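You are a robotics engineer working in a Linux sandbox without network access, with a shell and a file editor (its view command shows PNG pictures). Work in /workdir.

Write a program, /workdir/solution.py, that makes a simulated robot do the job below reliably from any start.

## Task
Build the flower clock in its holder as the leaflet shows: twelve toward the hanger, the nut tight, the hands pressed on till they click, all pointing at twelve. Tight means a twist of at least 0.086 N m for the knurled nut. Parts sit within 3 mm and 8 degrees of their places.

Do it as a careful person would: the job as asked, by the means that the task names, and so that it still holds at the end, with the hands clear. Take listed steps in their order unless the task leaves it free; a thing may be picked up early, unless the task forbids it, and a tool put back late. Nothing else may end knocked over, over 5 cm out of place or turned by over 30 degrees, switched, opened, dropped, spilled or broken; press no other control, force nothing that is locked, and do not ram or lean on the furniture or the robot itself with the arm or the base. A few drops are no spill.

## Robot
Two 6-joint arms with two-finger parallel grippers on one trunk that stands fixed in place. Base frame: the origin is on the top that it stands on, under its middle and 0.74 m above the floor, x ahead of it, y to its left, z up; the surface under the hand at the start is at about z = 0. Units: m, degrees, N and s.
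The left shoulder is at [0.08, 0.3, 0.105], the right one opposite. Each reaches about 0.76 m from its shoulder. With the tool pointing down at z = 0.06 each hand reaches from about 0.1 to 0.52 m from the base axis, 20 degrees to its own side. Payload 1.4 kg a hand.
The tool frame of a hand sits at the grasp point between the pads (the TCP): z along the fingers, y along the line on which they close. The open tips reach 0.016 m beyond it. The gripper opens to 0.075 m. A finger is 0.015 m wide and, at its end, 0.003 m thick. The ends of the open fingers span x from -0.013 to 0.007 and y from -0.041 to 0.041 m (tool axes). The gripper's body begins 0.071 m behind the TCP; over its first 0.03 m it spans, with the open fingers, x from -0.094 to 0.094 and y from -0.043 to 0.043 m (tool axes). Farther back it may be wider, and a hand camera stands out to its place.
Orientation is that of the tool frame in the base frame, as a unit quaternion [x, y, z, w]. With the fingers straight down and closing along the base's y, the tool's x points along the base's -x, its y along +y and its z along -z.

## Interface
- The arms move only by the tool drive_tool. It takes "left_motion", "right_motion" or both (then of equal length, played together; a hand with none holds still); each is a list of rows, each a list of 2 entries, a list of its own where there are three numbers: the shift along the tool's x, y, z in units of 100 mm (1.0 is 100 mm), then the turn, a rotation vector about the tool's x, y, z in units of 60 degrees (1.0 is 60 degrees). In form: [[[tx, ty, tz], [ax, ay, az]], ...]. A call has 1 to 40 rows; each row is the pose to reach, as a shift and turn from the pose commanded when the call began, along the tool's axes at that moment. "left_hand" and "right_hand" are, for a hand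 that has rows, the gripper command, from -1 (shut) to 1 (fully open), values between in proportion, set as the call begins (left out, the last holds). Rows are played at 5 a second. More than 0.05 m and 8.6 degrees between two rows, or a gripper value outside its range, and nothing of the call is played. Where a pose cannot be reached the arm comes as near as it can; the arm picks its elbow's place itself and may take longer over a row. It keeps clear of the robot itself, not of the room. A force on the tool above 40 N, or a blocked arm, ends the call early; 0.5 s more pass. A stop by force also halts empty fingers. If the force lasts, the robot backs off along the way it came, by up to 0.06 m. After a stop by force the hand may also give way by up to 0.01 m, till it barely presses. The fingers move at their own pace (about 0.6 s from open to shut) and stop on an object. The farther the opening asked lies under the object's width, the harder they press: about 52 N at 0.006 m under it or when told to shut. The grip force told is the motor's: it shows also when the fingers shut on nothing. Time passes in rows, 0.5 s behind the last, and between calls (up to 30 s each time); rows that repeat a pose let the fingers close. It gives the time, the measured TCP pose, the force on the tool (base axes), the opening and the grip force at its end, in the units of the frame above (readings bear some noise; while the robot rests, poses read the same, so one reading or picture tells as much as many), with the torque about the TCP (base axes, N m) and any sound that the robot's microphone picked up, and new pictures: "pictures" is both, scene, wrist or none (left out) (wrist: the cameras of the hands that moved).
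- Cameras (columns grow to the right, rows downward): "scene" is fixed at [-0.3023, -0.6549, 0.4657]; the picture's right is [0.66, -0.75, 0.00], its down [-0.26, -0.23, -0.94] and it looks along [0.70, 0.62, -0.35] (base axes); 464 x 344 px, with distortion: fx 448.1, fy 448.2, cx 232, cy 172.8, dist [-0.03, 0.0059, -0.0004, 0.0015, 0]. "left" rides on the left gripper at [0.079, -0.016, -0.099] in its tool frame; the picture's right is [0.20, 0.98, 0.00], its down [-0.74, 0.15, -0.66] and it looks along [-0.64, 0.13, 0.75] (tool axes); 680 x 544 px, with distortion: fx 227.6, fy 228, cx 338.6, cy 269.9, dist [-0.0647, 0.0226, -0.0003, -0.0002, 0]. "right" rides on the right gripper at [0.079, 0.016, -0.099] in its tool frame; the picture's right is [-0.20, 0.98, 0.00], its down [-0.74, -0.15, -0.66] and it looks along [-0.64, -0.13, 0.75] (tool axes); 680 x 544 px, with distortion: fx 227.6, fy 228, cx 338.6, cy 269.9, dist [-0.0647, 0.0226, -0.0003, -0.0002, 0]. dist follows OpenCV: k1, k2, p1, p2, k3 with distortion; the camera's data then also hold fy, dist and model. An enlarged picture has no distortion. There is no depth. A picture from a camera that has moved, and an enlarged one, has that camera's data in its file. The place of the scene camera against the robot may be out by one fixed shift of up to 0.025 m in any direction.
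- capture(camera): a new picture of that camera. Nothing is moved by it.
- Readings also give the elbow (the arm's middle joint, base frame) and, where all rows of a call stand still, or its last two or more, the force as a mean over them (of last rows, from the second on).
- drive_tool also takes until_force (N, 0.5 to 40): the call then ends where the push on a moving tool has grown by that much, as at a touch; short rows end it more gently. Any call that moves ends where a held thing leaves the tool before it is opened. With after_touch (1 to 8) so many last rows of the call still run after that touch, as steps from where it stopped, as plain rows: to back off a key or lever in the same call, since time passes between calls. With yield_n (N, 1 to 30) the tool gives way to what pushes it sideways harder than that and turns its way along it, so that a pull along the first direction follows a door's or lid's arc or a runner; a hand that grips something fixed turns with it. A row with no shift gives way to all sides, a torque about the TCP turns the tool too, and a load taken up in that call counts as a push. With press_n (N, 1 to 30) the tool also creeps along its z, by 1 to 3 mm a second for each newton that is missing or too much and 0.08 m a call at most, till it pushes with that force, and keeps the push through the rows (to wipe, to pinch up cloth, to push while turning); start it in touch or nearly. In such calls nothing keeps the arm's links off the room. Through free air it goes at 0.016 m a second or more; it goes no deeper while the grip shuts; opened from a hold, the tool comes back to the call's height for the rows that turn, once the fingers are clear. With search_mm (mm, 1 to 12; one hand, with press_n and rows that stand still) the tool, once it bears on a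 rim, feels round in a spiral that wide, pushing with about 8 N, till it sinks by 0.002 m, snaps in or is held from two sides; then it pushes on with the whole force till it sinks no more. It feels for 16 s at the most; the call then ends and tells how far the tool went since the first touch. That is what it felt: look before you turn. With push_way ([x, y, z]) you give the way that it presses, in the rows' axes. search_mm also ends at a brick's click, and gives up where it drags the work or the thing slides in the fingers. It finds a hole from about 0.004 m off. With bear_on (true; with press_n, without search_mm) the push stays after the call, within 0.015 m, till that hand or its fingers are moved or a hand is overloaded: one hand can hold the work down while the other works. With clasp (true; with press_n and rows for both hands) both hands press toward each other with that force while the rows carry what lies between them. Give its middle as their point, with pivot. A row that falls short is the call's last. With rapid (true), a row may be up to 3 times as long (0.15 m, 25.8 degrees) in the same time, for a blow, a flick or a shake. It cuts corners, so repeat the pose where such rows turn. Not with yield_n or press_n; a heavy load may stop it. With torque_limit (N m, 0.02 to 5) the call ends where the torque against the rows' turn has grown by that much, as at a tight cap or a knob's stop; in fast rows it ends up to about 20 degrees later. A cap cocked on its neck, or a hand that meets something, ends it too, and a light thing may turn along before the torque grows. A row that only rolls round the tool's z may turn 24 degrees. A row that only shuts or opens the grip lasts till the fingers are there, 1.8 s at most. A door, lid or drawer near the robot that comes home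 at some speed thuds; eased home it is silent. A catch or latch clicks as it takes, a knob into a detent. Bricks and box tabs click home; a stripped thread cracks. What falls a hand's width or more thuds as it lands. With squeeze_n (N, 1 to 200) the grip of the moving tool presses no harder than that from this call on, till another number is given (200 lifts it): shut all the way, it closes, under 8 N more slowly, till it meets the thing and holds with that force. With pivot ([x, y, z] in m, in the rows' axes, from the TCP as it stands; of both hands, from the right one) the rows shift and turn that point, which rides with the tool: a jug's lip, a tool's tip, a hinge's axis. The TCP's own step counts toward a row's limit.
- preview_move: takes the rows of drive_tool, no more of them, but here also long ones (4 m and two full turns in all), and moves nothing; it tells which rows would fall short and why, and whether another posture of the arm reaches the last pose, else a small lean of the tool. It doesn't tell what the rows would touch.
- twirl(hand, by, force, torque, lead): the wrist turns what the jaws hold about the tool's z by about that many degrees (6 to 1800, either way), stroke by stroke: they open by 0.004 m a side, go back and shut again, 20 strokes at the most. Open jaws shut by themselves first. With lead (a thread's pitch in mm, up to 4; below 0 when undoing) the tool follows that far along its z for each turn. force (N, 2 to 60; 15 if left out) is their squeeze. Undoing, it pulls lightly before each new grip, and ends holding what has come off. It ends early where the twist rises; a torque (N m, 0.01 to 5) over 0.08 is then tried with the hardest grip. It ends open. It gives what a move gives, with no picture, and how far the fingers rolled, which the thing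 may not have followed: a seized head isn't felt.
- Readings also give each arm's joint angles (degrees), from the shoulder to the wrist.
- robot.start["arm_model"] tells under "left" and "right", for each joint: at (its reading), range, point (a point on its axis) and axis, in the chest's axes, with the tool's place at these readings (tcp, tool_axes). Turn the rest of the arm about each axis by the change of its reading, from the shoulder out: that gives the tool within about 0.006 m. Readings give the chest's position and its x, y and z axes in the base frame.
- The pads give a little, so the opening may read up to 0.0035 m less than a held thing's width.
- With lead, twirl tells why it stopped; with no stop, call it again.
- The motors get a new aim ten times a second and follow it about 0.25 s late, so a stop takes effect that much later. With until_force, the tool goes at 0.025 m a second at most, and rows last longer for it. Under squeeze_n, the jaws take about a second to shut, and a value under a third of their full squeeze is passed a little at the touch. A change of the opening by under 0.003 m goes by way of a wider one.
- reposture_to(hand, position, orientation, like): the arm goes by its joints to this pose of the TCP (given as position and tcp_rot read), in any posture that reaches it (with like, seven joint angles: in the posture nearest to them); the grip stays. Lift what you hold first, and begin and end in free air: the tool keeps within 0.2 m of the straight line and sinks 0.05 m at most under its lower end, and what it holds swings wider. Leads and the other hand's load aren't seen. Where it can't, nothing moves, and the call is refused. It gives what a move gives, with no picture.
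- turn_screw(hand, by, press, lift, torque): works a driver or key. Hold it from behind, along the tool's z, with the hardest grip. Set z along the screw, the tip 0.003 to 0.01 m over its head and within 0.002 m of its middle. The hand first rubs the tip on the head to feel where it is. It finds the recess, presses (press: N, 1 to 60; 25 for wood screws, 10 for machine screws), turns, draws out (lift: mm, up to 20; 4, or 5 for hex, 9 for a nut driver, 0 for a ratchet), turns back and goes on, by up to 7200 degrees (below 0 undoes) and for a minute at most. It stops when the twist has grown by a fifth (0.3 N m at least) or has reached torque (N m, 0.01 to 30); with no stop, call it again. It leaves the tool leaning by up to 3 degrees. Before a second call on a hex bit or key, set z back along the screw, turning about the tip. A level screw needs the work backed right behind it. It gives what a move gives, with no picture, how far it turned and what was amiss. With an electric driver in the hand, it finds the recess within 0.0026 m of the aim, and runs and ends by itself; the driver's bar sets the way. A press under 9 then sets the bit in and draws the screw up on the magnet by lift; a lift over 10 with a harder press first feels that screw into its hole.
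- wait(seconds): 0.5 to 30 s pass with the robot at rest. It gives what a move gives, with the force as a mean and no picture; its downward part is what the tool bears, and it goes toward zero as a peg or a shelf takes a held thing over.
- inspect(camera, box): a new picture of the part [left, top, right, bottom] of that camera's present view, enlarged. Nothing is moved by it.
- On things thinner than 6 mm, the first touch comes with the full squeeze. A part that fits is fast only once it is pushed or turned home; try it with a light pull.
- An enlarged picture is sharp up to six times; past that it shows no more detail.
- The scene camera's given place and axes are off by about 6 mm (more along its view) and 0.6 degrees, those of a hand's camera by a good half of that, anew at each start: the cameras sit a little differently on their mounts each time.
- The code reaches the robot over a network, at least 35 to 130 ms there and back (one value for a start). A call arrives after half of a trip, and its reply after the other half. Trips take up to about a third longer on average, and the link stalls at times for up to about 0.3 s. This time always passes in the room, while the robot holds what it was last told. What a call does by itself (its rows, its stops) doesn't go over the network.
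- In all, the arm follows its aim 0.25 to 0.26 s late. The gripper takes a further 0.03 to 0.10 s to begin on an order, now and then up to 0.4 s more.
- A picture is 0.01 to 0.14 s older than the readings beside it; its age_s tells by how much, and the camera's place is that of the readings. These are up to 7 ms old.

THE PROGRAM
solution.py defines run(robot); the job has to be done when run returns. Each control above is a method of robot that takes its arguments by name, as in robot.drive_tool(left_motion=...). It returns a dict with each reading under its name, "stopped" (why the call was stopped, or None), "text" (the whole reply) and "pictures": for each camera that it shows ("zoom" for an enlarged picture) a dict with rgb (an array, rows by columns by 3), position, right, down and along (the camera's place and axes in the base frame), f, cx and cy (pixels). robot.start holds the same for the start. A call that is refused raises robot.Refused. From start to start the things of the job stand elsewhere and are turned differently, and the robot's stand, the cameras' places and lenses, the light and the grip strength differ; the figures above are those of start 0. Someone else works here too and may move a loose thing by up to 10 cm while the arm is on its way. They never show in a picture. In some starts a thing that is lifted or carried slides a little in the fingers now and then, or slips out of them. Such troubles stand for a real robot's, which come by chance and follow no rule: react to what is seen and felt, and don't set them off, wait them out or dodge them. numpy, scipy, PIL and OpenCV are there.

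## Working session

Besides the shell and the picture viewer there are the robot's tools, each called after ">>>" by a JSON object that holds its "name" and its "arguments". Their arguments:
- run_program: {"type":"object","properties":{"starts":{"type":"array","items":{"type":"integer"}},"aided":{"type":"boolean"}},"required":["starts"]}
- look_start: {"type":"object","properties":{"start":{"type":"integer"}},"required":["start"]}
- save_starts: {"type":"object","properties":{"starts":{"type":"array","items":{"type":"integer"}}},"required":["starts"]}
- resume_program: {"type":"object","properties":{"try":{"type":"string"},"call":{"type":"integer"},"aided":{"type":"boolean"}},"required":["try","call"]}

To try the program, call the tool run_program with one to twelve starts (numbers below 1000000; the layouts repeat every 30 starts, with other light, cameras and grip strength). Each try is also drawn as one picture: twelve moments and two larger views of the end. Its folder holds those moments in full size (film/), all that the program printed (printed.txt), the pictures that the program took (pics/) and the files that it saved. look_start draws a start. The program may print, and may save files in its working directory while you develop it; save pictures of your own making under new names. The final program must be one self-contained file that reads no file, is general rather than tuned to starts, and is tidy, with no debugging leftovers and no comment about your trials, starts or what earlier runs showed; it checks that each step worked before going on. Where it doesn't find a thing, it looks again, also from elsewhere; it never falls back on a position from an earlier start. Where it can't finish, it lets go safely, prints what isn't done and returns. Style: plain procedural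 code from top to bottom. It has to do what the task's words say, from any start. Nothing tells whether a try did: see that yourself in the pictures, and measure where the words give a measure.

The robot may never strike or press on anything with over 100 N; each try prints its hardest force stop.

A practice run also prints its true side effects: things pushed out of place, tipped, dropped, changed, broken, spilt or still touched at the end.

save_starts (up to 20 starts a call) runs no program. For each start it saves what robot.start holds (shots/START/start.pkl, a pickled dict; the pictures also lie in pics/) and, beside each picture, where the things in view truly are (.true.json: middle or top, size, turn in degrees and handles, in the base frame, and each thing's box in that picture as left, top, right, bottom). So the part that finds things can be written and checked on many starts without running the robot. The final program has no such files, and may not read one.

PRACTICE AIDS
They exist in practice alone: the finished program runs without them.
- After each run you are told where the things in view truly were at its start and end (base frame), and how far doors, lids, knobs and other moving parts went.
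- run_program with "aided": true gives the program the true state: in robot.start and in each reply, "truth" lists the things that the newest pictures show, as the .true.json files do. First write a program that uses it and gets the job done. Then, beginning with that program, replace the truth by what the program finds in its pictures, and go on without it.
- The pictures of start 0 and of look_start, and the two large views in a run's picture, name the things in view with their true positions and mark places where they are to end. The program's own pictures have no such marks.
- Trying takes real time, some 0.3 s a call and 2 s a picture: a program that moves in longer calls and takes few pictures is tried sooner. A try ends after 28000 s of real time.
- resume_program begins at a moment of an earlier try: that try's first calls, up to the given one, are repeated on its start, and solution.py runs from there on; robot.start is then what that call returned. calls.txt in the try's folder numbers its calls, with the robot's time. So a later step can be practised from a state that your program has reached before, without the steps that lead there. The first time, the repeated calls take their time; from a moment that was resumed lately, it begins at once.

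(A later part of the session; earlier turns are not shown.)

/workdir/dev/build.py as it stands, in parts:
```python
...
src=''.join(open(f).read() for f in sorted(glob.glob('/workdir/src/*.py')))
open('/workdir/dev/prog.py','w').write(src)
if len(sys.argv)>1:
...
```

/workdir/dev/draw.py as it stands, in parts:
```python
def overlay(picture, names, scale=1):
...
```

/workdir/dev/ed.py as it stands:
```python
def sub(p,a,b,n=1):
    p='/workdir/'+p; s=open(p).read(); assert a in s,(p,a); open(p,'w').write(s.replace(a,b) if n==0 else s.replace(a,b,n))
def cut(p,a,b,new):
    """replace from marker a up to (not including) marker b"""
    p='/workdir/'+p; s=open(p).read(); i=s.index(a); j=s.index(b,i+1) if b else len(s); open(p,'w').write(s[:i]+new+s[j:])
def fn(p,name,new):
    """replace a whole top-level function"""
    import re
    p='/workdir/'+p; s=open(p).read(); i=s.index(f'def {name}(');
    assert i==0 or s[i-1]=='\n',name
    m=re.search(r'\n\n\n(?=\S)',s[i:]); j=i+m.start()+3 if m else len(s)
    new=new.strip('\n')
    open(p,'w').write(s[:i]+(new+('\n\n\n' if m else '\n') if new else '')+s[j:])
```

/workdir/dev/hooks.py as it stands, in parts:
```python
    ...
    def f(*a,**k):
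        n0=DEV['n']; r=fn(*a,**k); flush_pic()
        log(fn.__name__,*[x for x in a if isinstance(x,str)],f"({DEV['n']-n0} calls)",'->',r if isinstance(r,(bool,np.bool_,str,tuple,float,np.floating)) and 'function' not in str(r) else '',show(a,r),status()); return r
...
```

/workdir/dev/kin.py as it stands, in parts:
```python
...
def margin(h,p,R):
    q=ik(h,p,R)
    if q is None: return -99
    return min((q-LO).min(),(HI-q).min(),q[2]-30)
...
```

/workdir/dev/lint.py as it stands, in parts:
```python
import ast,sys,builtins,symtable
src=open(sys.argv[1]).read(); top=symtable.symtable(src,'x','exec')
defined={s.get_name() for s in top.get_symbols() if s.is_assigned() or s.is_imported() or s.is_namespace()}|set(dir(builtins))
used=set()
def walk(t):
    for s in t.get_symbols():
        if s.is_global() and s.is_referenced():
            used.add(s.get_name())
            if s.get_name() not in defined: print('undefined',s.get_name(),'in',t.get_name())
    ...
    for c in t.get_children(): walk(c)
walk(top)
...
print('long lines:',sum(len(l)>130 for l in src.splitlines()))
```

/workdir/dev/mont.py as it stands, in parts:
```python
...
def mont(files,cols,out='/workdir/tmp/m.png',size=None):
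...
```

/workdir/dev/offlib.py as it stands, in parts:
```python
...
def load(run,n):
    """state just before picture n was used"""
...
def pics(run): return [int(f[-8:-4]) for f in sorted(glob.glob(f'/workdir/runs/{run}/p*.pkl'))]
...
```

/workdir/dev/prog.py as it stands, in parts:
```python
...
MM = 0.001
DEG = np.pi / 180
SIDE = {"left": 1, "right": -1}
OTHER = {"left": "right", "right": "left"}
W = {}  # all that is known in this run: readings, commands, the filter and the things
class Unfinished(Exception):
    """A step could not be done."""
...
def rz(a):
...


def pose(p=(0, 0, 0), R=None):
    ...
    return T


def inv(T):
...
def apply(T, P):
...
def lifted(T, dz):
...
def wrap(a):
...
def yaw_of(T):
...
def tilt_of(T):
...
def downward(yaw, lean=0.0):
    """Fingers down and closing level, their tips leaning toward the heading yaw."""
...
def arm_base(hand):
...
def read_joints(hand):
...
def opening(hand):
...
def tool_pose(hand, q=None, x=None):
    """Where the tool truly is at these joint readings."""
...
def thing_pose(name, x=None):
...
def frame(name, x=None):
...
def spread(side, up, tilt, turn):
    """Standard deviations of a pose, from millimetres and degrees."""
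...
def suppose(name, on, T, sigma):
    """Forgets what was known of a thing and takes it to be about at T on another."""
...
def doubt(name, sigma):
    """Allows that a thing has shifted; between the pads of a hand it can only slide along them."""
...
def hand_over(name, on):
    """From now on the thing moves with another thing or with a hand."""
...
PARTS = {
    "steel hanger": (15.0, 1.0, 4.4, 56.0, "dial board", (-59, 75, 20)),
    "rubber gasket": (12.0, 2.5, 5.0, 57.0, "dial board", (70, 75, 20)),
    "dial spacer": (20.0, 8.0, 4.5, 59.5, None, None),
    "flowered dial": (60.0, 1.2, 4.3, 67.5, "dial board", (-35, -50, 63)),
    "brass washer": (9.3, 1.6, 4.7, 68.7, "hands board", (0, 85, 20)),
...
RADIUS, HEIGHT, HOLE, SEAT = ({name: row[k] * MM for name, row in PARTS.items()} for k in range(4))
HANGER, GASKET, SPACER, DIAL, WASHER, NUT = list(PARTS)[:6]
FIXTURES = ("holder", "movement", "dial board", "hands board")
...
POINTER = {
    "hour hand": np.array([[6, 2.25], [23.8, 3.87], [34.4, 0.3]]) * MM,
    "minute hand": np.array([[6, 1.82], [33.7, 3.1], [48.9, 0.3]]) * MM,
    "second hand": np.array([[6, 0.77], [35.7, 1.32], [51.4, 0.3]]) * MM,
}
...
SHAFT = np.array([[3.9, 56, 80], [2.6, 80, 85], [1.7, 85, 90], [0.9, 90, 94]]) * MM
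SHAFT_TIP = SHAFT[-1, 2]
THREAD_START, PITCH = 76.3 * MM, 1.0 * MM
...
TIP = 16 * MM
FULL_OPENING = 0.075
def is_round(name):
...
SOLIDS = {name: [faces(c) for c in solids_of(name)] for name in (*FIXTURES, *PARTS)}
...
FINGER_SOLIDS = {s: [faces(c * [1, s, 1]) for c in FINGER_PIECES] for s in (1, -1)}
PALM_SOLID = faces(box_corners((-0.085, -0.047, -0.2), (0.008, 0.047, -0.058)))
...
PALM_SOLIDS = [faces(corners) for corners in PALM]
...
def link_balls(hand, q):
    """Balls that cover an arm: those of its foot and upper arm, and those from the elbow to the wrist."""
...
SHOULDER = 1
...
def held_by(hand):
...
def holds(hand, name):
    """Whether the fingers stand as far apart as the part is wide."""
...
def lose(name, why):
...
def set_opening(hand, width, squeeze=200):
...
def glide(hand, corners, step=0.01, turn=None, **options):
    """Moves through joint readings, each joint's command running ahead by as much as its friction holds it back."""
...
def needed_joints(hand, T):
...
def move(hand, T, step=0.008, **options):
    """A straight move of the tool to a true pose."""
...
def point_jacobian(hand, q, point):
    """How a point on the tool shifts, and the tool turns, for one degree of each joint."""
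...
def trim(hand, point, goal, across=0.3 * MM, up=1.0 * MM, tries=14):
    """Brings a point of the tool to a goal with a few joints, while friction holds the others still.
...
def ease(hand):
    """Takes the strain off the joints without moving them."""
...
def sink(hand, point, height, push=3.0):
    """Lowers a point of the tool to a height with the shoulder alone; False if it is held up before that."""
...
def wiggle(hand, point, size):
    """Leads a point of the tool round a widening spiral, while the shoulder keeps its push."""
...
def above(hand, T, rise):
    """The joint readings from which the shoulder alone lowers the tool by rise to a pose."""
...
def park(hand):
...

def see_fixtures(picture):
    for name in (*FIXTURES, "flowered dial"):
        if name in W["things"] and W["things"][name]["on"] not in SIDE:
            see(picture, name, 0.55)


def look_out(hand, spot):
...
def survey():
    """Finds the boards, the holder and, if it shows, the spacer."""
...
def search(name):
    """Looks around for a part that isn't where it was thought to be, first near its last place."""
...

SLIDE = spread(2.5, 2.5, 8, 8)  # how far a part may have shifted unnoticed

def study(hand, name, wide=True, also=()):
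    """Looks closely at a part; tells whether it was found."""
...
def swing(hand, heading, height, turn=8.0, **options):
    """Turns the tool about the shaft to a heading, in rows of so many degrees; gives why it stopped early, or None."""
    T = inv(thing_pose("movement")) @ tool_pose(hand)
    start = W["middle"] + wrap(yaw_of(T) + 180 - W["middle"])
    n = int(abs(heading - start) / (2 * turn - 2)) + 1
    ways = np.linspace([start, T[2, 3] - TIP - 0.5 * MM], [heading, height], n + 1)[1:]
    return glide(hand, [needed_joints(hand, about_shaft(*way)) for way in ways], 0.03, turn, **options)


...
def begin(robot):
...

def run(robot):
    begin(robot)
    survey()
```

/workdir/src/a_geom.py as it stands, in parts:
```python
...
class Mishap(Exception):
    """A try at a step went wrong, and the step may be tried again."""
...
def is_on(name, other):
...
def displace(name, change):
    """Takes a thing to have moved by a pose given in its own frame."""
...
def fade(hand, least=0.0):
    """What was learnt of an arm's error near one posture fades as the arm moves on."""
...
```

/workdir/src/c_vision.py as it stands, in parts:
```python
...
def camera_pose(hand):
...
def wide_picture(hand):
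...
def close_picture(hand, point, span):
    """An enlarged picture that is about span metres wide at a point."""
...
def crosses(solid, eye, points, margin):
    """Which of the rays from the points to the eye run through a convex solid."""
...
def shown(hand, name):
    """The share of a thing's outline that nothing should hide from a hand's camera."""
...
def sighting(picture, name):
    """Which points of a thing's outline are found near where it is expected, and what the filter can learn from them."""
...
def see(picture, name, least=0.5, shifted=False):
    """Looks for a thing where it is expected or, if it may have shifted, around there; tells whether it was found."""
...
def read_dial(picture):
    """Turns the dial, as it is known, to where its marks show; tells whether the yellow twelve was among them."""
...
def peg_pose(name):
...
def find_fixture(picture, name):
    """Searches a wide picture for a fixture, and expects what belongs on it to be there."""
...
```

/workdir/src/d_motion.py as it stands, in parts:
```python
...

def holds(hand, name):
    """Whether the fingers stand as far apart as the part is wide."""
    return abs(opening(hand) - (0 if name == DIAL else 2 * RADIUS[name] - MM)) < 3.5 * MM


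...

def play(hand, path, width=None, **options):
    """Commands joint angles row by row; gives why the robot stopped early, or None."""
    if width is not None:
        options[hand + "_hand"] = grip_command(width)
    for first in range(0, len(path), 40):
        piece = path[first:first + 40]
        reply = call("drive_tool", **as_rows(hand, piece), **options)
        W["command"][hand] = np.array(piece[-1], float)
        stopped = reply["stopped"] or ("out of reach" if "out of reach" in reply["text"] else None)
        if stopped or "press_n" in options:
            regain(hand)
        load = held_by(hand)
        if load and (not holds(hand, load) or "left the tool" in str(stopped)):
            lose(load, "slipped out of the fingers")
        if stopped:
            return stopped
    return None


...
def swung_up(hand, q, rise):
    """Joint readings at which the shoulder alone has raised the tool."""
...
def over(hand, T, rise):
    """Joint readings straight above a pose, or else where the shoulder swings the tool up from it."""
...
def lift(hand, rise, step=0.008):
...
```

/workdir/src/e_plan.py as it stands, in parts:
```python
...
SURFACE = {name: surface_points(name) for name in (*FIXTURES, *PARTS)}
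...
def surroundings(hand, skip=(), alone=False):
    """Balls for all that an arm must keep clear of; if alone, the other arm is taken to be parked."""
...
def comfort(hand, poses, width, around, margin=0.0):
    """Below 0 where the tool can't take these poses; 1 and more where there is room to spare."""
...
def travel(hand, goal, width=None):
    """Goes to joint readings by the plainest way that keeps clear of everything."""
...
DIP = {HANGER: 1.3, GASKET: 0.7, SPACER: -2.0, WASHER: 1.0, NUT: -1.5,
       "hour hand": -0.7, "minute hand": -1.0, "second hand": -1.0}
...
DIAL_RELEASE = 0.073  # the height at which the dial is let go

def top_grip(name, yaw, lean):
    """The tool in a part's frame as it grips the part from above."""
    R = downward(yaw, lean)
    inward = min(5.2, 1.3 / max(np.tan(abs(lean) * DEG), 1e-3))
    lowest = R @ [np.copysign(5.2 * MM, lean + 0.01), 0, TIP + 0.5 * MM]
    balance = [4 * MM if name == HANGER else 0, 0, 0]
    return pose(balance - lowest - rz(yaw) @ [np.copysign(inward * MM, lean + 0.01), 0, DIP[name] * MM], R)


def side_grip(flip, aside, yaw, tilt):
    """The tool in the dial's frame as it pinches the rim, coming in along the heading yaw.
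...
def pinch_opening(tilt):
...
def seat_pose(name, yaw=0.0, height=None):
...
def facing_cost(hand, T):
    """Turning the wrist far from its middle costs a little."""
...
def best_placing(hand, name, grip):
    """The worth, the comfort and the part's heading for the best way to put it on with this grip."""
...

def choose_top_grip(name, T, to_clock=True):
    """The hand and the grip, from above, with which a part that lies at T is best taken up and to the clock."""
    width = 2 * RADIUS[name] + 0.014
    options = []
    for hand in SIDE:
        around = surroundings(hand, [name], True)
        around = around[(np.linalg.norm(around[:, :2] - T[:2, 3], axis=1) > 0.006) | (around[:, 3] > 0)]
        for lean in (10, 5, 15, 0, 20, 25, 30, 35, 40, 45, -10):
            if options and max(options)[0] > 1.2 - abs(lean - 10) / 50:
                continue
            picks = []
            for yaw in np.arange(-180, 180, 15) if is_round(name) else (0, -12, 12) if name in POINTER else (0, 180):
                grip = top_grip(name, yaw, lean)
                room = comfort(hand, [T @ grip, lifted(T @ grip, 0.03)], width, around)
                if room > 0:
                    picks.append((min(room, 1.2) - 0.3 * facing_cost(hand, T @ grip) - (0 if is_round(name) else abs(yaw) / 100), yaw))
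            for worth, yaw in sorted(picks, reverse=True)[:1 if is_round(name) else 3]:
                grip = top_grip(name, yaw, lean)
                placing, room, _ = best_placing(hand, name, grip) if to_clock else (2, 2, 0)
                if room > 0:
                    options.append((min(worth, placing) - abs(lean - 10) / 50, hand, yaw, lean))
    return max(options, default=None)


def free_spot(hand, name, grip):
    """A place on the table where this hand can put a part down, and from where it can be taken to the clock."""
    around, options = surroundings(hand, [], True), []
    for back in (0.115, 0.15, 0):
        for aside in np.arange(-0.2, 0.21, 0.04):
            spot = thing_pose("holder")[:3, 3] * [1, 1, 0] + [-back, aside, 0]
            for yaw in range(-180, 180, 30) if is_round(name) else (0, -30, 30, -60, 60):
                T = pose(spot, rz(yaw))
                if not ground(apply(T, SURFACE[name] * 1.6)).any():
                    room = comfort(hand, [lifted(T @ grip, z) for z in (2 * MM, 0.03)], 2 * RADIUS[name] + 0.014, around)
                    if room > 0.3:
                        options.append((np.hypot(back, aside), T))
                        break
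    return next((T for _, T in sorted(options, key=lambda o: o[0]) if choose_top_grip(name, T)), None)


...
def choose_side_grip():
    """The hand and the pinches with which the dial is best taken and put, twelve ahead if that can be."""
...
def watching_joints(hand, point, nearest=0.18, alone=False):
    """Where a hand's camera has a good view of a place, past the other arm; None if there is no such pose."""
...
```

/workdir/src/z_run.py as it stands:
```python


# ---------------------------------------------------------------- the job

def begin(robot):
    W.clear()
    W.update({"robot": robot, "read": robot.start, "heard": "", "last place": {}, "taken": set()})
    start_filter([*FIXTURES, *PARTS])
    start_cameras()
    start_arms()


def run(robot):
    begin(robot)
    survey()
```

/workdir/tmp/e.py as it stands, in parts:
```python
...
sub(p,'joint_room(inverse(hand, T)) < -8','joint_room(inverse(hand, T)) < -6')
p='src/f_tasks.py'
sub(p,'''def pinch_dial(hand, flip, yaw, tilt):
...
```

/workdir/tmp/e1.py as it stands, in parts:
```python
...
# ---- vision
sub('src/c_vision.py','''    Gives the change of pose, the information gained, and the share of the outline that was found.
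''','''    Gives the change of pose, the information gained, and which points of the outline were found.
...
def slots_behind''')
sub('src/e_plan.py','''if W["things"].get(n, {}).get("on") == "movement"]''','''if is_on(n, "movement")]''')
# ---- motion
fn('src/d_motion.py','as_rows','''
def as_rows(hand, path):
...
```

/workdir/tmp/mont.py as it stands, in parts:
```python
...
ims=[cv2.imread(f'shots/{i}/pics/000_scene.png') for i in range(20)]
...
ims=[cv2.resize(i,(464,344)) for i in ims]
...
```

```bash
cd /workdir && cat > tmp/e2.py <<'E'
import sys; sys.path.insert(0,'/workdir/dev')
from ed import *
P='src/e_plan.py'; F='src/f_tasks.py'
fn(P,'top_grip','''
def top_grip(name, yaw, lean, flat=False):
    """The tool in a part's frame as it grips the part from above; flat tells that the part has no room under it."""
    R = downward(yaw, lean)
    dip = min(DIP[name], -0.2) if flat else DIP[name]
    inward = min(5.2, (0.3 * HEIGHT[name] / MM if flat else 1.3) / max(np.tan(abs(lean) * DEG), 1e-3))
    lowest = R @ [np.copysign(5.2 * MM, lean + 0.01), 0, TIP + 0.5 * MM]
    balance = [4 * MM if name == HANGER else 0, 0, 0]
    return pose(balance - lowest - rz(yaw) @ [np.copysign(inward * MM, lean + 0.01), 0, dip * MM], R)
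''')
fn(P,'choose_top_grip','''
def choose_top_grip(name, T, flat, to_clock=True):
    """The hand and the grip, from above, with which a part that lies at T is best taken up and to the clock."""
    options = []
    for hand in SIDE:
        around = surroundings(hand, [name], True)
        around = around[(np.linalg.norm(around[:, :2] - T[:2, 3], axis=1) > 0.006) | (around[:, 3] > 0)]
        for lean in (10, 5, 15, 0, 20, 25, 30, 35, 40, 45, -10):
            if options and max(o[0] for o in options) > 1.2 - abs(lean - 10) / 50:
                continue
            picks = []
            for yaw in np.arange(-180, 180, 15) if is_round(name) else (0, -12, 12) if name in POINTER else (0, 180):
                grip = top_grip(name, yaw, lean, flat)
                room = comfort(hand, [T @ grip, lifted(T @ grip, 0.03)], open_for(name), around)
                if room > 0:
                    eye = (T @ grip @ W["mount"][hand])[:3, 3]
                    unseen = behind_things(eye, apply(T, SURFACE[name]), name).mean() if flat else 0
                    askew = 0 if is_round(name) else abs(yaw) / (30 if name in POINTER else 100)
                    picks.append((min(room, 1.2) - 0.3 * facing_cost(hand, T @ grip) - askew - unseen, yaw))
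            for worth, yaw in sorted(picks, reverse=True)[:1 if is_round(name) else 3]:
                grip = top_grip(name, yaw, lean, flat)
                placing, room, _ = best_placing(hand, name, grip) if to_clock else (2, 2, 0)
                if room > 0:
                    options.append((min(worth, placing) - abs(lean - 10) / 50, hand, grip))
    return max(options, key=lambda o: o[0])[1:] if options else None
''')
sub(P,'''def top_grip(''','''def open_for(name):
    return 2 * RADIUS[name] + 0.014


def top_grip(''')
sub(P,'2 * RADIUS[name] + 0.014, around)','open_for(name), around)')
sub(P,'if choose_top_grip(name, T)), None)','if choose_top_grip(name, T, True)), None)')
fn('src/c_vision.py','hidden','''
def behind(pieces, eye, points):
    """Which points are hidden from the eye by solids, each given with its pose and a margin."""
    out = np.zeros(len(points), bool)
    for T, solid, grown in pieces:
        back = inv(T)
        out |= crosses(solid, apply(back, eye), apply(back, points), grown)
    return out


def behind_things(eye, points, own=None):
    return behind([(thing_pose(name), solid, -0.4 * MM if name == own else 0.3 * MM)
                   for name in W["things"] for solid in SOLIDS[name]], eye, points)


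def hidden(hand, points, own=None, eye=None):
    """Which points are hidden from a hand's camera by the arms or by the things known.

    With eye, the camera is taken to be there, clear of its own gripper.
    """
    sides = list(SIDE) if eye is None else [OTHER[hand]]
    eye = camera_pose(hand)[:3, 3] if eye is None else eye
    pieces = []
    for side in sides:
        T, grown = tool_pose(side), 0.7 * MM if side == hand else 2 * MM
        pieces += [(T, solid, grown) for solid in ([PALM_SOLID] if side == hand else PALM_SOLIDS)]
        pieces += [(T @ pose((0, s * opening(side) / 2, 0)), solid, grown) for s in (1, -1) for solid in FINGER_SOLIDS[s]]
    out = behind(pieces, eye, points) | behind_things(eye, points, own)
    rays = points - eye
    for ball in np.vstack(link_balls(OTHER[hand], read_joints(OTHER[hand]))):
        nearest = rays * np.clip(rays @ (ball[:3] - eye) / (rays * rays).sum(1), 0, 1)[:, None]
        out |= np.linalg.norm(eye + nearest - ball[:3], axis=1) < ball[3]
    return out
''')
cut(F,'SLIDE = spread',None,'''def study(hand, name, wide=True):
    """Looks closely at a part; tells whether it was found."""
    if wide:
        picture = wide_picture(hand)
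        see_fixtures(picture)
        see(picture, name)
    middle = apply(thing_pose(name), SURFACE[name].mean(0))
    picture = close_picture(hand, middle, np.ptp(SURFACE[name], axis=0).max() + 0.06)
    if is_on(name, "movement"):
        see(picture, "movement")
    return see(picture, name, shifted=True)


def study_shaft(hand, name, wide=True):
    """Looks closely at the shaft and at a part over it or on it; tells whether the part was found."""
    if wide:
        picture = wide_picture(hand)
        if not {"holder", "movement", DIAL} & see_fixtures(picture):
            find_fixture(picture, "holder")
    picture = close_picture(hand, seat_pose(name, 0, 0.08)[:3, 3], 0.09)
    see(picture, "movement")
    return see(picture, name, shifted=True)


# ---------------------------------------------------------------- taking parts

SQUEEZE = 20
FINGER_TIPS = np.array([0, 0, TIP])


def in_hand(hand, name):
    return inv(tool_pose(hand)) @ thing_pose(name)


def on_shaft(name):
    """A part's pose in the movement's frame."""
    return inv(thing_pose("movement")) @ thing_pose(name)


def clear_rise(name):
    """How far a part has to go up to be free of its peg or of the shaft."""
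    return max(0.02, SHAFT_TIP + 0.01 - on_shaft(name)[2, 3]) if is_on(name, "movement") else 0.02


def grasp(hand, name, grip):
    """Closes the fingers on a part from above."""
    park(OTHER[hand])
    travel(hand, over(hand, thing_pose(name) @ grip, clear_rise(name) + 0.015), open_for(name))
    for height, step in ((HEIGHT[name] + 0.004, 0.008), (MM, 0.004)):
        if not study(hand, name) and shown(hand, name) > 0.4:
            lose(name, "is not where it was")
        move(hand, lifted(thing_pose(name) @ grip, height), step)
    study(hand, name, False)
    trim(hand, inv(grip)[:3, 3], thing_pose(name)[:3, 3], 0.8 * MM, 0.6 * MM, 8)
    if is_on(name, None) and HEIGHT[name] < 3 * MM:
        sink(hand, inv(grip)[:3, 3], thing_pose(name)[2, 3] - 2.5 * MM, 1)
    ease(hand)
    set_opening(hand, 0, SQUEEZE)
    doubt(name, spread(0.5, 0.15, 1.5, 5))
    if not holds(hand, name):
        set_opening(hand, open_for(name))
        lift(hand, clear_rise(name))
        lose(name, "was missed by the fingers")
    study(hand, name, False)
    hand_over(name, hand)
    W["taken"].add(name)


def take(hand, name, grip):
    rise = clear_rise(name)
    grasp(hand, name, grip)
    lift(hand, rise, 0.005)
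    doubt(name, spread(0.15, 0.15, 1.5, 1))


def set_down(hand, name, T):
    """Lays the part in the hand on the table."""
    travel(hand, over(hand, T @ inv(in_hand(hand, name)), 0.025))
    see_fixtures(wide_picture(hand))
    move(hand, lifted(T, 5 * MM) @ inv(in_hand(hand, name)), 0.006)
    sink(hand, in_hand(hand, name)[:3, 3], -3 * MM, 1.5)
    ease(hand)
    suppose(name, None, pose(thing_pose(name)[:3, 3] * [1, 1, 0], rz(yaw_of(thing_pose(name)))), spread(3, 0.3, 1.5, 4))
    set_opening(hand, open_for(name))
    lift(hand, 0.03)


def pick(name):
    """Takes a part with a grip that serves for putting it on, if need be by way of the table; gives the hand."""
    for to_clock in (True, False, True):
        choice = choose_top_grip(name, thing_pose(name), is_on(name, None), to_clock)
        if choice:
            hand, grip = choice
            spot = None if to_clock else free_spot(hand, name, grip)
            if to_clock or spot is not None:
                take(hand, name, grip)
                if to_clock:
                    return hand
                set_down(hand, name, spot)
    raise Unfinished(f"there is no way to grip the {name}")


# ---------------------------------------------------------------- putting parts on the shaft

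def off_axis(name):
    return np.linalg.norm(on_shaft(name)[:2, 3])


def entry_height(name):
    """The top of the step of the shaft on which a part sits."""
    return SHAFT[1 + list(POINTER).index(name), 2] if name in POINTER else SHAFT[0, 2]


def rest_height(name):
    """Where a part comes to lie when it is put on."""
    return THREAD_START if name == NUT else SEAT[name]


def twelve():
    """The heading for the hands: midway between the hanger's line and the dial's twelve."""
    return yaw_of(on_shaft(DIAL)) / 2 if is_on(DIAL, "movement") else 0.0


def sits(name, height):
    if not is_on(name, "movement"):
        return False
    T = on_shaft(name)
    straight = is_round(name) or name == DIAL or abs(yaw_of(T) - (twelve() if name in POINTER else 0)) < 4.5
    return off_axis(name) < 2.5 * MM and abs(T[2, 3] - height) < 2 * MM and tilt_of(T) < 5 and straight


def clicked():
    """Whether a click was heard in this step, and nothing came off since."""
    return W["heard"].rfind("snap") > W["heard"].rfind("pop")


def centre(hand, name, tolerance, tries):
    """Brings the hole of the part in the hand to where the shoulder will lower it onto its step of the shaft."""
    hole = in_hand(hand, name)[:3, 3]
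    fall = point_jacobian(hand, read_joints(hand), hole)[:3, SHOULDER]
    goal = seat_pose(name, 0, entry_height(name))[:3, 3] + fall / fall[2] * (on_shaft(name)[2, 3] - entry_height(name))
    trim(hand, hole, goal, tolerance, 5 * MM, tries)


def lower(hand, name, height, push=3.0):
    return sink(hand, in_hand(hand, name)[:3, 3], seat_pose(name, 0, height)[2, 3], push)


def work_down(hand, name, height, push=3.0):
    """Lowers the part in the hand onto its step of the shaft, and wiggles it where it is held up on the step's edge."""
    for size in (1.5 * MM, 3 * MM, 0):
        if lower(hand, name, height, push) or clicked() or on_shaft(name)[2, 3] < entry_height(name) - 2 * MM or not size:
            return
        wiggle(hand, in_hand(hand, name)[:3, 3], size)


def thread(hand, name, yaw):
    """Brings the part in the hand down the shaft and onto its own step; a clock hand is pressed till it clicks."""
    entry, top = entry_height(name), SHAFT_TIP + 0.012

    def start():
        return swung_up(hand, needed_joints(hand, seat_pose(name, yaw, entry) @ inv(in_hand(hand, name))), top - entry)

    travel(hand, start())
    for _ in range(4):
        for _ in range(4):
            study_shaft(hand, name)
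            if np.abs(start() - read_joints(hand)).max() < 2.5 and off_axis(name) < 5 * MM:
                break
            glide(hand, [start()], 0.006)
        centre(hand, name, 0.7 * MM, 6)
        lower(hand, name, entry + 4.5 * MM)
        study_shaft(hand, name)
        centre(hand, name, 0.35 * MM, 5)
        work_down(hand, name, max(entry - 3 * MM, rest_height(name)))
        doubt(name, spread(0.15, 0.3, 1.5, 0.5))
        if not clicked():
            study_shaft(hand, name, False)
        entered = on_shaft(name)[2, 3] < entry - 1.5 * MM and off_axis(name) < 2.5 * MM
        if name in POINTER and entered:
            press(hand, name)
        if clicked() if name in POINTER else entered:
            return
        lift(hand, top - on_shaft(name)[2, 3], 0.005)
    raise Unfinished(f"the {name} won't go onto the shaft")


def press(hand, name):
    for push in (1.5, 3, 5, 8):
        if not clicked():
            lower(hand, name, SEAT[name] - 4 * MM, push)


def let_go(hand, name):
    """Leaves a part on the clock and looks how it sits."""
    ease(hand)
    turn = yaw_of(on_shaft(name))
    suppose(name, "movement", pose((0, 0, rest_height(name)), rz(turn)), spread(0.3, 0.7, 1.5, 3))
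    set_opening(hand, open_for(name))
    lift(hand, SHAFT_TIP + 0.012 - min(rest_height(name), 0.085))
    if not study(hand, name):
        lose(name, "is not on its seat")


def fit_ring(name):
    hand = pick(name)
    yaw = best_placing(hand, name, inv(in_hand(hand, name)))[2]
    thread(hand, name, yaw)
    if rest_height(name) < 0.065:
        move(hand, seat_pose(name, yaw, SEAT[name] + 5 * MM) @ inv(in_hand(hand, name)), 0.004)
        study_shaft(hand, name, False)
    lower(hand, name, rest_height(name) + max(DIP[name], 0) * MM + 0.5 * MM, 1.5)
    let_go(hand, name)


def fit_hand(name):
    """Presses a clock hand on; one that has clicked is never lifted again, only turned."""
    if clicked() and is_on(name, "movement"):
        choice = choose_top_grip(name, thing_pose(name), False)
        if choice is None:
            raise Unfinished(f"there is no way to turn the {name}")
        hand, grip = choice
        grasp(hand, name, grip)
        move(hand, seat_pose(name, twelve()) @ inv(in_hand(hand, name)), 0.002)
        press(hand, name)
    else:
        hand = pick(name)
        thread(hand, name, twelve())
    let_go(hand, name)


# ---------------------------------------------------------------- the dial

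def study_dial(hand):
    """Tells whether the dial and its twelve were found."""
    see_fixtures(wide_picture(hand))
    picture = close_picture(hand, thing_pose(DIAL)[:3, 3], 0.19)
    see(picture, "holder")
    see(picture, DIAL, shifted=True)
    return read_dial(picture) & see(picture, DIAL)


def pinch_dial(hand, pinch):
    """Takes the dial off its stand by the rim."""
    grip = side_grip(*pinch)
    park(OTHER[hand])
    travel(hand, needed_joints(hand, thing_pose(DIAL) @ grip @ pose((0, 0, -0.04))), pinch_opening(pinch[-1]))
    if not {DIAL, "dial board"} & see_fixtures(wide_picture(hand)):
        lose(DIAL, "is not where it was")
    move(hand, thing_pose(DIAL) @ grip)
    see_fixtures(wide_picture(hand))
    trim(hand, inv(grip)[:3, 3], thing_pose(DIAL)[:3, 3], 3 * MM, 1.5 * MM)
    ease(hand)
    set_opening(hand, 0, 6)
    set_opening(hand, 0, 40)
    T = in_hand(hand, DIAL)
    up = np.array([0, np.sign(T[1, 2]), 0])
    R = cv2.Rodrigues(np.cross(T[:3, 2], up))[0] @ T[:3, :3]
    suppose(DIAL, hand, pose(T[:3, 3] * [1, 0, 1] - up * HEIGHT[DIAL] / 2, R), spread(2, 1.5, 2.5, 1.5))
    W["taken"].add(DIAL)
    lift(hand, 0.025, 0.012)


def lay_dial(hand, pinch):
    """Puts the dial on the shaft while the other hand's camera watches."""
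    helper = OTHER[hand]

    def aim(height):
        R = thing_pose("movement")[:3, :3] @ side_grip(*pinch)[:3, :3]
        return pose(seat_pose(DIAL, 0, height)[:3, 3] - R @ in_hand(hand, DIAL)[:3, 3], R)

    def look():
        see_fixtures(wide_picture(hand))
        see(close_picture(hand, seat_pose(DIAL, 0, 0.075)[:3, 3], 0.1), "movement")
        return study_dial(helper)

    travel(hand, needed_joints(hand, aim(SHAFT_TIP + 0.018)))
    spot = watching_joints(helper, thing_pose(DIAL)[:3, 3])
    if spot is None:
        raise Unfinished(f"the {helper} hand has no place to look from")
    travel(helper, spot, FULL_OPENING)
    for _ in range(4):
        for _ in range(4):
            if not (look() or look()):
                lose(DIAL, "is not seen in the fingers")
            if off_axis(DIAL) < MM and on_shaft(DIAL)[2, 3] < SHAFT_TIP + 0.014:
                break
            trim(hand, in_hand(hand, DIAL)[:3, 3], seat_pose(DIAL, 0, SHAFT_TIP + 0.008)[:3, 3], 0.7 * MM, 4 * MM)
        lower(hand, DIAL, 0.085, 1.5)
        look()
        if off_axis(DIAL) < 2.5 * MM and on_shaft(DIAL)[2, 3] < 0.089:
            centre(hand, DIAL, 0.4 * MM, 5)
            work_down(hand, DIAL, DIAL_RELEASE + 2 * MM, 2)
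            doubt(DIAL, spread(0.5, 0.5, 1.5, 1))
            if study_dial(helper) and off_axis(DIAL) < 2.5 * MM and on_shaft(DIAL)[2, 3] < 0.0785:
                break
        move(hand, aim(SHAFT_TIP + 0.012), 0.008)
    else:
        raise Unfinished("the dial won't go onto the shaft")
    ease(hand)
    suppose(DIAL, "movement", pose((0, 0, SEAT[DIAL]), rz(yaw_of(on_shaft(DIAL)))), spread(0.4, 0.5, 1.0, 2))
    set_opening(hand, 0.01, 6)
    back = tool_pose(hand)[:3, 2] * [-1, -1, 0]
    move(hand, pose(0.04 * back / np.linalg.norm(back)) @ tool_pose(hand))
    if not study_dial(helper):
        lose(DIAL, "is not on its seat")


def fit_dial(name):
    choice = None if is_on(name, None) else choose_side_grip()
    if choice is None:
        raise Unfinished("there is no way to grip the dial")
    _, hand, taking, putting = choice
    pinch_dial(hand, taking)
    lay_dial(hand, putting)


# ---------------------------------------------------------------- turning the nut and the dial

NUT_OPENING, DIAL_OPENING = 0.03, 0.07
SNUG, TIGHT = 0.1, 0.125  # N m at which a stroke ends
DIAL_LEAD = 2.5  # degrees by which the nut drags the dial along as it is tightened


def about_shaft(turner, turn, height):
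    """The tool with its finger tips round the shaft at a height, turned from its middle heading."""
    R = downward(turner["middle"] + turn, turner["lean"])
    return thing_pose("movement") @ pose((0, 0, height), R) @ pose((0, 0, -TIP - 0.5 * MM))


def choose_turner():
    """The hand, its lean, its middle heading and the half width of its strokes for turning about the shaft."""
    options = []
    for hand in SIDE:
        around = surroundings(hand, ["movement", *PARTS], True)
        for lean in (0, 5, 10):
            turner = {"hand": hand, "lean": lean, "middle": 0}
            turner["middle"] = min(range(-180, 180, 5), key=lambda turn: facing_cost(hand, about_shaft(turner, turn, 0.075)))
            for half in (90, 60, 30):
                poses = [about_shaft(turner, turn, z) for turn in range(-half, half + 1, 30) for z in (SEAT[WASHER], 0.085)]
                room = comfort(hand, poses, DIAL_OPENING, around)
                if room > 0:
                    far = np.linalg.norm(thing_pose("movement")[:2, 3] - arm_base(hand)[:2])
                    options.append((half / 30 + min(room, 1.5) - far - lean / 25, dict(turner, half=half)))
    if not options:
        raise Unfinished("neither hand can turn about the shaft")
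    return max(options, key=lambda o: o[0])[1]


def swing(turner, turn, height, pace=8.0, **options):
    """Turns the tool about the shaft, by pace degrees a row; gives why it stopped early, or None."""
    hand = turner["hand"]
    T = inv(about_shaft(turner, 0, 0) @ pose(R=inv(pose(R=downward(0, turner["lean"])))[:3, :3])) @ tool_pose(hand)
    start = [wrap(yaw_of(T @ pose(R=rz(90))) - 90), apply(inv(thing_pose("movement")) @ tool_pose(hand), FINGER_TIPS)[2] - 0.5 * MM]
    ways = np.linspace(start, [turn, height], int(abs(turn - start[0]) / (2 * pace - 2)) + 2)[1:]
    return glide(hand, [needed_joints(hand, about_shaft(turner, *way)) for way in ways], 0.03, pace, **options)


def dial_turn(hand):
    """By how much the dial's twelve is off the hanger's line, as a hand over the shaft sees it."""
    doubt(DIAL, spread(0.1, 0, 0.2, 1))
    picture = wide_picture(hand)
    read_dial(picture)
    see_fixtures(picture)
    return yaw_of(on_shaft(DIAL))


def turn_dial(turner, goal, allowed_miss, pushes):
    """Turns the dial with the tips of the open fingers pressed on it; tells whether it had to be turned."""
    hand, top, turned = turner["hand"], SEAT[WASHER], False
    for push in pushes:
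        by = np.clip(goal - dial_turn(hand), -2 * turner["half"], 2 * turner["half"])
        if abs(by) < allowed_miss:
            break
        set_opening(hand, DIAL_OPENING)
        swing(turner, -by / 2, top + 8 * MM)
        dial_turn(hand)
        sink(hand, FINGER_TIPS, seat_pose(DIAL, 0, top - 2 * MM)[2, 3], 1.5)
        swing(turner, by / 2, top, 2.0, press_n=push)
        lift(hand, 0.01)
        displace(DIAL, pose(R=rz(by * (abs(by) > 30))))
        turned = True
    if turned:
        set_opening(hand, NUT_OPENING)
    return turned


def nut_height(hand, expected):
    """Looks how far down the nut is."""
    suppose(NUT, "movement", pose((0, 0, expected)), spread(0.05, 0.7, 0.1, 0.1))
    picture = close_picture(hand, seat_pose(NUT, 0, 0.08)[:3, 3], 0.09)
    see(picture, "movement")
    see(picture, NUT)
    return float(np.clip(on_shaft(NUT)[2, 3], SEAT[NUT], THREAD_START))


def nut_stroke(turner, half, squeeze, pace, limit):
    """One clockwise stroke on the nut; tells whether its twist reached the limit."""
    hand, height = turner["hand"], on_shaft(NUT)[2, 3]
    swing(turner, half, height + 3 * MM)
    height = nut_height(hand, height)
    trim(hand, FINGER_TIPS, seat_pose(NUT, 0, height + 2.5 * MM)[:3, 3], 1.2 * MM, 1.5 * MM, 5)
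    set_opening(hand, 0, squeeze)
    gripped, fall = holds(hand, NUT), PITCH * half / 180
    stopped = gripped and swing(turner, -half, height + 2.5 * MM - fall, pace, torque_limit=limit)
    ease(hand)
    set_opening(hand, NUT_OPENING)
    if gripped and not stopped:
        displace(NUT, pose((0, 0, max(-fall, SEAT[NUT] - on_shaft(NUT)[2, 3]))))
    return "torque" in str(stopped)


def screw_nut():
    """Runs the nut down, sets the dial's twelve toward the hanger, and tightens the nut."""
    turner = choose_turner()
    hand, half = turner["hand"], turner["half"]
    park(OTHER[hand])
    travel(hand, over(hand, about_shaft(turner, 0, 0.082), 0.02), NUT_OPENING)
    dial_turn(hand)
    move(hand, about_shaft(turner, 0, 0.082))
    turn_dial(turner, DIAL_LEAD, 10, (2, 2, 4, 4))
    aligned = False
    for _ in range(22 * 90 // half):
        snug = nut_stroke(turner, half, 40, 8.0, SNUG)
        left = on_shaft(NUT)[2, 3] - SEAT[NUT]
        if snug and left < 2 * MM:
            break
        if left < 1.3 * MM and not aligned:
            turn_dial(turner, DIAL_LEAD, 2, (2, 4, 7))
            aligned = True
    else:
        raise Unfinished("the nut won't run down")
    for _ in range(4):
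        if not any(nut_stroke(turner, 30, 200, 3.0, TIGHT) for _ in range(5)):
            raise Unfinished("the nut won't get tight")
        if abs(dial_turn(hand)) < 4 or not turn_dial(turner, DIAL_LEAD / 2, 1.5, (7, 14)):
            break
    else:
        raise Unfinished("the dial won't stay with its twelve toward the hanger")
    swing(turner, 0, 0.08)
    lift(hand, 0.025)
    if not (study(hand, NUT) and sits(NUT, SEAT[NUT])):
        raise Unfinished("the nut is not down on the washer")
''')
fn(F,'see_fixtures','''
def see_fixtures(picture):
    """Looks for the large things that stand still; gives those that were found."""
    standing = [name for name in (*FIXTURES, DIAL) if name in W["things"] and W["things"][name]["on"] not in SIDE]
    return {name for name in standing if see(picture, name, 0.55)}
''')
sub(F,'''    T = inv(about_shaft(turner, 0, 0) @ pose(R=inv(pose(R=downward(0, turner["lean"])))[:3, :3])) @ tool_pose(hand)
    start = [wrap(yaw_of(T @ pose(R=rz(90))) - 90), apply(inv(thing_pose("movement")) @ tool_pose(hand), FINGER_TIPS)[2] - 0.5 * MM]
''','''    T = inv(thing_pose("movement")) @ tool_pose(hand)
    start = [wrap(yaw_of(T) + 180 - turner["middle"]), apply(T, FINGER_TIPS)[2] - 0.5 * MM]
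''')
cut('src/z_run.py','def run(robot)',None,'''def done(name):
    return sits(name, rest_height(name)) and (name not in POINTER or clicked())


def put_on(name):
    """Puts a part on the clock, and tries again where that goes wrong."""
    W["heard"] = ""
    fit = fit_dial if name == DIAL else fit_hand if name in POINTER else fit_ring
    for _ in range(5):
        try:
            if name not in W["things"]:
                search(name)
            if not done(name):
                fit(name)
            if done(name):
                return
        except Mishap as mishap:
            print(f"Trying again: {mishap}.")
    raise Unfinished(f"the {name} won't sit as it should")


def put_away(hand):
    """Lays down what a hand still holds."""
    name = held_by(hand)
    if name is None:
        return
    if name == DIAL:
        move(hand, lifted(tool_pose(hand), 0.02))
    spot = free_spot(hand, name, inv(in_hand(hand, name)))
    if spot is not None:
        set_down(hand, name, spot)


def run(robot):
    begin(robot)
    steps = [HANGER, GASKET, SPACER, DIAL, WASHER, NUT, "tightening", *POINTER]
    try:
        survey()
        while steps:
            screw_nut() if steps[0] == "tightening" else put_on(steps[0])
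            steps.pop(0)
    except Unfinished as trouble:
        print(f"Stopped: {trouble}. Not done: {', '.join(steps)}.")
    for hand in SIDE:
        try:
            put_away(hand)
            park(hand)
        except (Unfinished, Mishap) as trouble:
            print(f"The {hand} hand is not clear: {trouble}.")
''')
E
python3 tmp/e2.py && python3 dev/build.py && python3 dev/lint.py dev/prog.py
```

```text
built 2153 lines
unused local k in genexpr
unused local radius in disc_corners
unused local low in disc_corners
unused local high in disc_corners
unused local at in disc_corners
unused local width in finger_corners
unused local low in flanks
unused local high in flanks
unused local n in flanks
unused local a in outline
unused local b in outline
unused local hand in finger_outline
unused local P in finger_outline
unused local own in behind_things
unused local T in hidden
unused local grown in hidden
unused local middle in best_shift
unused local at in lambda
unused local T in start_cameras
unused local turn in shape_guesses
unused local grip in placing_comfort
unused local yaw in placing_comfort
unused local grip in free_spot
unused local tilt in lambda
unused local b in choose_side_grip
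unused local put in choose_side_grip
unused local put_tilt in choose_side_grip
unused local picture in see_fixtures
unused: ['solids_of', 'surface_points', 'run']
long lines: 3
```

```bash
cd /workdir && cat > tmp/e3.py <<'E'
import sys; sys.path.insert(0,'/workdir/dev')
from ed import *
P='src/e_plan.py'; F='src/f_tasks.py'; M='src/d_motion.py'
cut(M,'def holds(','def play(','''def open_for(name):
    return 0.02 if name == DIAL else 2 * RADIUS[name] + 0.014


def holds(hand, name):
    """Whether the fingers stand as far apart as the part is wide."""
    return abs(opening(hand) - (0 if name == DIAL else 2 * RADIUS[name] - MM)) < 3.5 * MM


def lose(name, why, hand=None):
    """Gives up what was thought of a part's place, and opens the hand that should have held it."""
    W["last place"][name] = thing_pose(name)[:3, 3]
    del W["things"][name]
    if hand:
        set_opening(hand, open_for(name))
    raise Mishap(f"the {name} {why}")


''')
sub(M,'lose(load, "slipped out of the fingers")','lose(load, "slipped out of the fingers", hand)')
fn(P,'open_for','')
sub(F,'''    """Tells whether the dial and its twelve were found."""''','''    """Tells whether the dial was found."""''')
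sub(F,'''    return read_dial(picture) & see(picture, DIAL)''','''    read_dial(picture)
    return see(picture, DIAL)''')
sub(F,'''    set_opening(hand, 0.01, 6)
    back = tool_pose(hand)[:3, 2] * [-1, -1, 0]
    move(hand, pose(0.04 * back / np.linalg.norm(back)) @ tool_pose(hand))
''','''    withdraw(hand)
''')
sub(F,'''def lay_dial(''','''def withdraw(hand):
    """Lets go of the dial's rim."""
    set_opening(hand, 0.01, 6)
    back = tool_pose(hand)[:3, 2] * [-1, -1, 0]
    move(hand, pose(0.04 * back / np.linalg.norm(back)) @ tool_pose(hand))


def lay_dial(''')
cut(F,'''    for _ in range(4):
        if not any(nut_stroke''','''    swing(turner, 0, 0.08)''','''    tighten(turner)
    for _ in range(3):
        if abs(dial_turn(hand)) > 4 and turn_dial(turner, DIAL_LEAD / 2, 1.5, (7, 14)):
            tighten(turner)
''')
sub(F,'''def screw_nut(''','''def tighten(turner):
    if not any(nut_stroke(turner, 30, 200, 3.0, TIGHT) for _ in range(5)):
        raise Unfinished("the nut won't get tight")


def screw_nut(''')
fn(F,'set_down','''
def set_down(hand, name, T):
    """Lays the part in the hand down at a pose."""
    travel(hand, over(hand, T @ inv(in_hand(hand, name)), 0.025))
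    see_fixtures(wide_picture(hand))
    move(hand, lifted(T, 5 * MM) @ inv(in_hand(hand, name)), 0.006)
    sink(hand, in_hand(hand, name)[:3, 3], T[2, 3] - 3 * MM, 1.5)
    ease(hand)
    suppose(name, None, pose((*thing_pose(name)[:2, 3], T[2, 3]), rz(yaw_of(thing_pose(name)))), spread(3, 0.3, 1.5, 4))
    if name == DIAL:
        withdraw(hand)
    else:
        set_opening(hand, open_for(name))
        lift(hand, 0.03)
''')
fn('src/z_run.py','put_away','''
def put_away(hand):
    """Lays down what a hand still holds: the dial on its stand, other parts on the table."""
    name = held_by(hand)
    if name and off_axis(name) < 5 * MM and on_shaft(name)[2, 3] < SHAFT_TIP:
        lift(hand, SHAFT_TIP + 0.012 - on_shaft(name)[2, 3])
    if name == DIAL:
        set_down(hand, name, thing_pose("dial board") @ peg_pose(name) @ pose(R=rz(0)))
    elif name:
        spot = free_spot(hand, name, inv(in_hand(hand, name)))
        if spot is None:
            raise Unfinished(f"there is no place for the {name}")
        set_down(hand, name, spot)
''')
sub('src/z_run.py',' @ pose(R=rz(0)))',')')
E
python3 tmp/e3.py && python3 dev/build.py && cat > dev/t_track.py <<'E'
exec(open('/workdir/dev/offlib.py').read())
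def track(run,n0,n1,name):
    """n0: the picture after the fingers closed"""
    first=True; out=[]; ims=[]
    for n in [n for n in pics(run) if n0-9<=n<=n1]:
        keep=None if first else (W['x'],W['P'],W['things'],W['last_seen'])
        p=load(run,n); h=p['hand']
        if first:
            suppose(name,'hands board',peg_pose(name),spread(.7,.1,.3,1.5)); first=False; W['last_seen']={s:read_joints(s) for s in SIDE}
        else: W['x'],W['P'],W['things'],W['last_seen']=keep
        fade(h,0.02)
        if p['zoom']<1.1: see_fixtures(p); continue
        if n==n0: doubt(name,spread(.5,.15,1.5,5))
        if n>n0+3: see(p,'movement'); 
        t0=time.time(); ok=see(p,name,shifted=True); t0=time.time()-t0; f=sighting(p,name)[0]
        if n==n0: hand_over(name,h)
        if n>=n0:
            T=in_hand(h,name); ims.append(overlay(p,[name,'movement']))
            out.append(f"{n}:{ok:d} {f.mean():.2f}/{len(f)} {T[:3,3]*1000} spin{np.degrees(np.arcsin(T[1,0])):.0f} "+(f"{on_shaft(name)[:3,3]*1000} t{tilt_of(on_shaft(name)):.0f}" if n>n0+3 else '')+f' {t0:.1f}s')
    print(run,name); print('\n'.join(out)); return ims
np.set_printoptions(precision=1)
a=track('017_start33',638,695,'hour hand'); b=track('017_start43',671,722,'hour hand'); c=track('017_start38',766,800,'minute hand')
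mont(a[:4]+b[:4]+c[:4],4,size=(450,360))
E
rm -f tmp/m.png; python3 dev/t_track.py
```

```text
built 2169 lines
017_start33 hour hand
638:1 0.92/26 [ 2.2 -0.  18.2] spin-20  2.2s
640:1 0.96/26 [ 2.2 -0.  18.2] spin-20  0.1s
645:1 0.87/23 [ 2.2 -0.  18.3] spin-20 [ -8.4   5.3 107.7] t8 0.1s
648:1 0.85/20 [ 2.2 -0.  18.3] spin-20 [ -5.1   0.4 110.5] t7 1.7s
655:1 0.88/26 [ 2.2 -0.  18.2] spin-20 [-6.6 -1.6 92.8] t6 0.1s
669:1 0.77/26 [ 2.2 -0.  18.2] spin-20 [-6.8  1.  91.7] t5 1.8s
672:1 0.94/18 [ 2.1 -0.  18.1] spin-22 [ -6.6  -0.7 113.7] t6 0.2s
675:1 0.92/25 [ 2.1 -0.  18.1] spin-21 [ -9.    0.2 105. ] t7 0.1s
683:1 0.88/25 [ 2.2 -0.  18.1] spin-21 [-8.2 -2.6 95.7] t5 1.8s
695:1 0.78/23 [ 2.1 -0.  18.1] spin-21 [-7.7 -2.3 89. ] t5 1.7s
017_start43 hour hand
671:1 0.94/35 [ 0.7  0.1 16.6] spin-1  0.1s
673:1 0.94/35 [ 0.7  0.1 16.6] spin-1  0.1s
679:1 0.76/21 [ 0.7  0.1 16.6] spin-24 [ -2.8   2.9 106.9] t2 1.7s
682:1 0.90/21 [ 0.8  0.  16.7] spin-24 [ -2.6   1.1 109.1] t9 0.1s
690:1 1.00/21 [ 0.8  0.  16.7] spin-24 [-1.9  0.6 90.6] t10 0.1s
695:1 0.92/13 [ 0.8  0.  16.8] spin-23 [-1.3  0.7 82.1] t10 0.1s
698:1 0.91/22 [ 0.8  0.  16.8] spin-23 [ -1.9  -1.5 109.6] t11 0.1s
701:1 1.00/22 [ 0.8  0.  16.8] spin-23 [ -4.5   1.  102.1] t12 0.1s
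711:1 0.86/22 [ 0.8  0.1 16.8] spin-23 [-0.7 -0.3 91.2] t12 0.1s
720:1 1.00/21 [ 0.9  0.1 16.7] spin-23 [-1.7  0.3 84. ] t12 0.1s
017_start38 minute hand
766:1 0.93/28 [ 2.4  0.  16. ] spin-0  0.1s
768:1 0.89/28 [ 2.4 -0.  16. ] spin-0  0.1s
773:1 0.68/19 [ 2.5 -0.  15.8] spin1 [ -3.4   0.2 113.4] t2 1.6s
778:1 0.89/27 [ 2.5 -0.  15.8] spin0 [-3.3 -0.1 95.5] t1 0.1s
788:1 0.78/27 [ 2.6 -0.  15.7] spin0 [-1.2  1.  89.3] t2 2.1s
791:1 0.70/20 [ 2.6 -0.  15.7] spin0 [ -1.9  -0.2 110.9] t2 1.7s
794:1 0.75/24 [ 2.6 -0.  15.7] spin0 [ -4.1   0.7 104.8] t1 1.7s
800:1 0.85/26 [ 2.6 -0.  15.7] spin0 [-4.4  0.3 95. ] t0 0.1s
```

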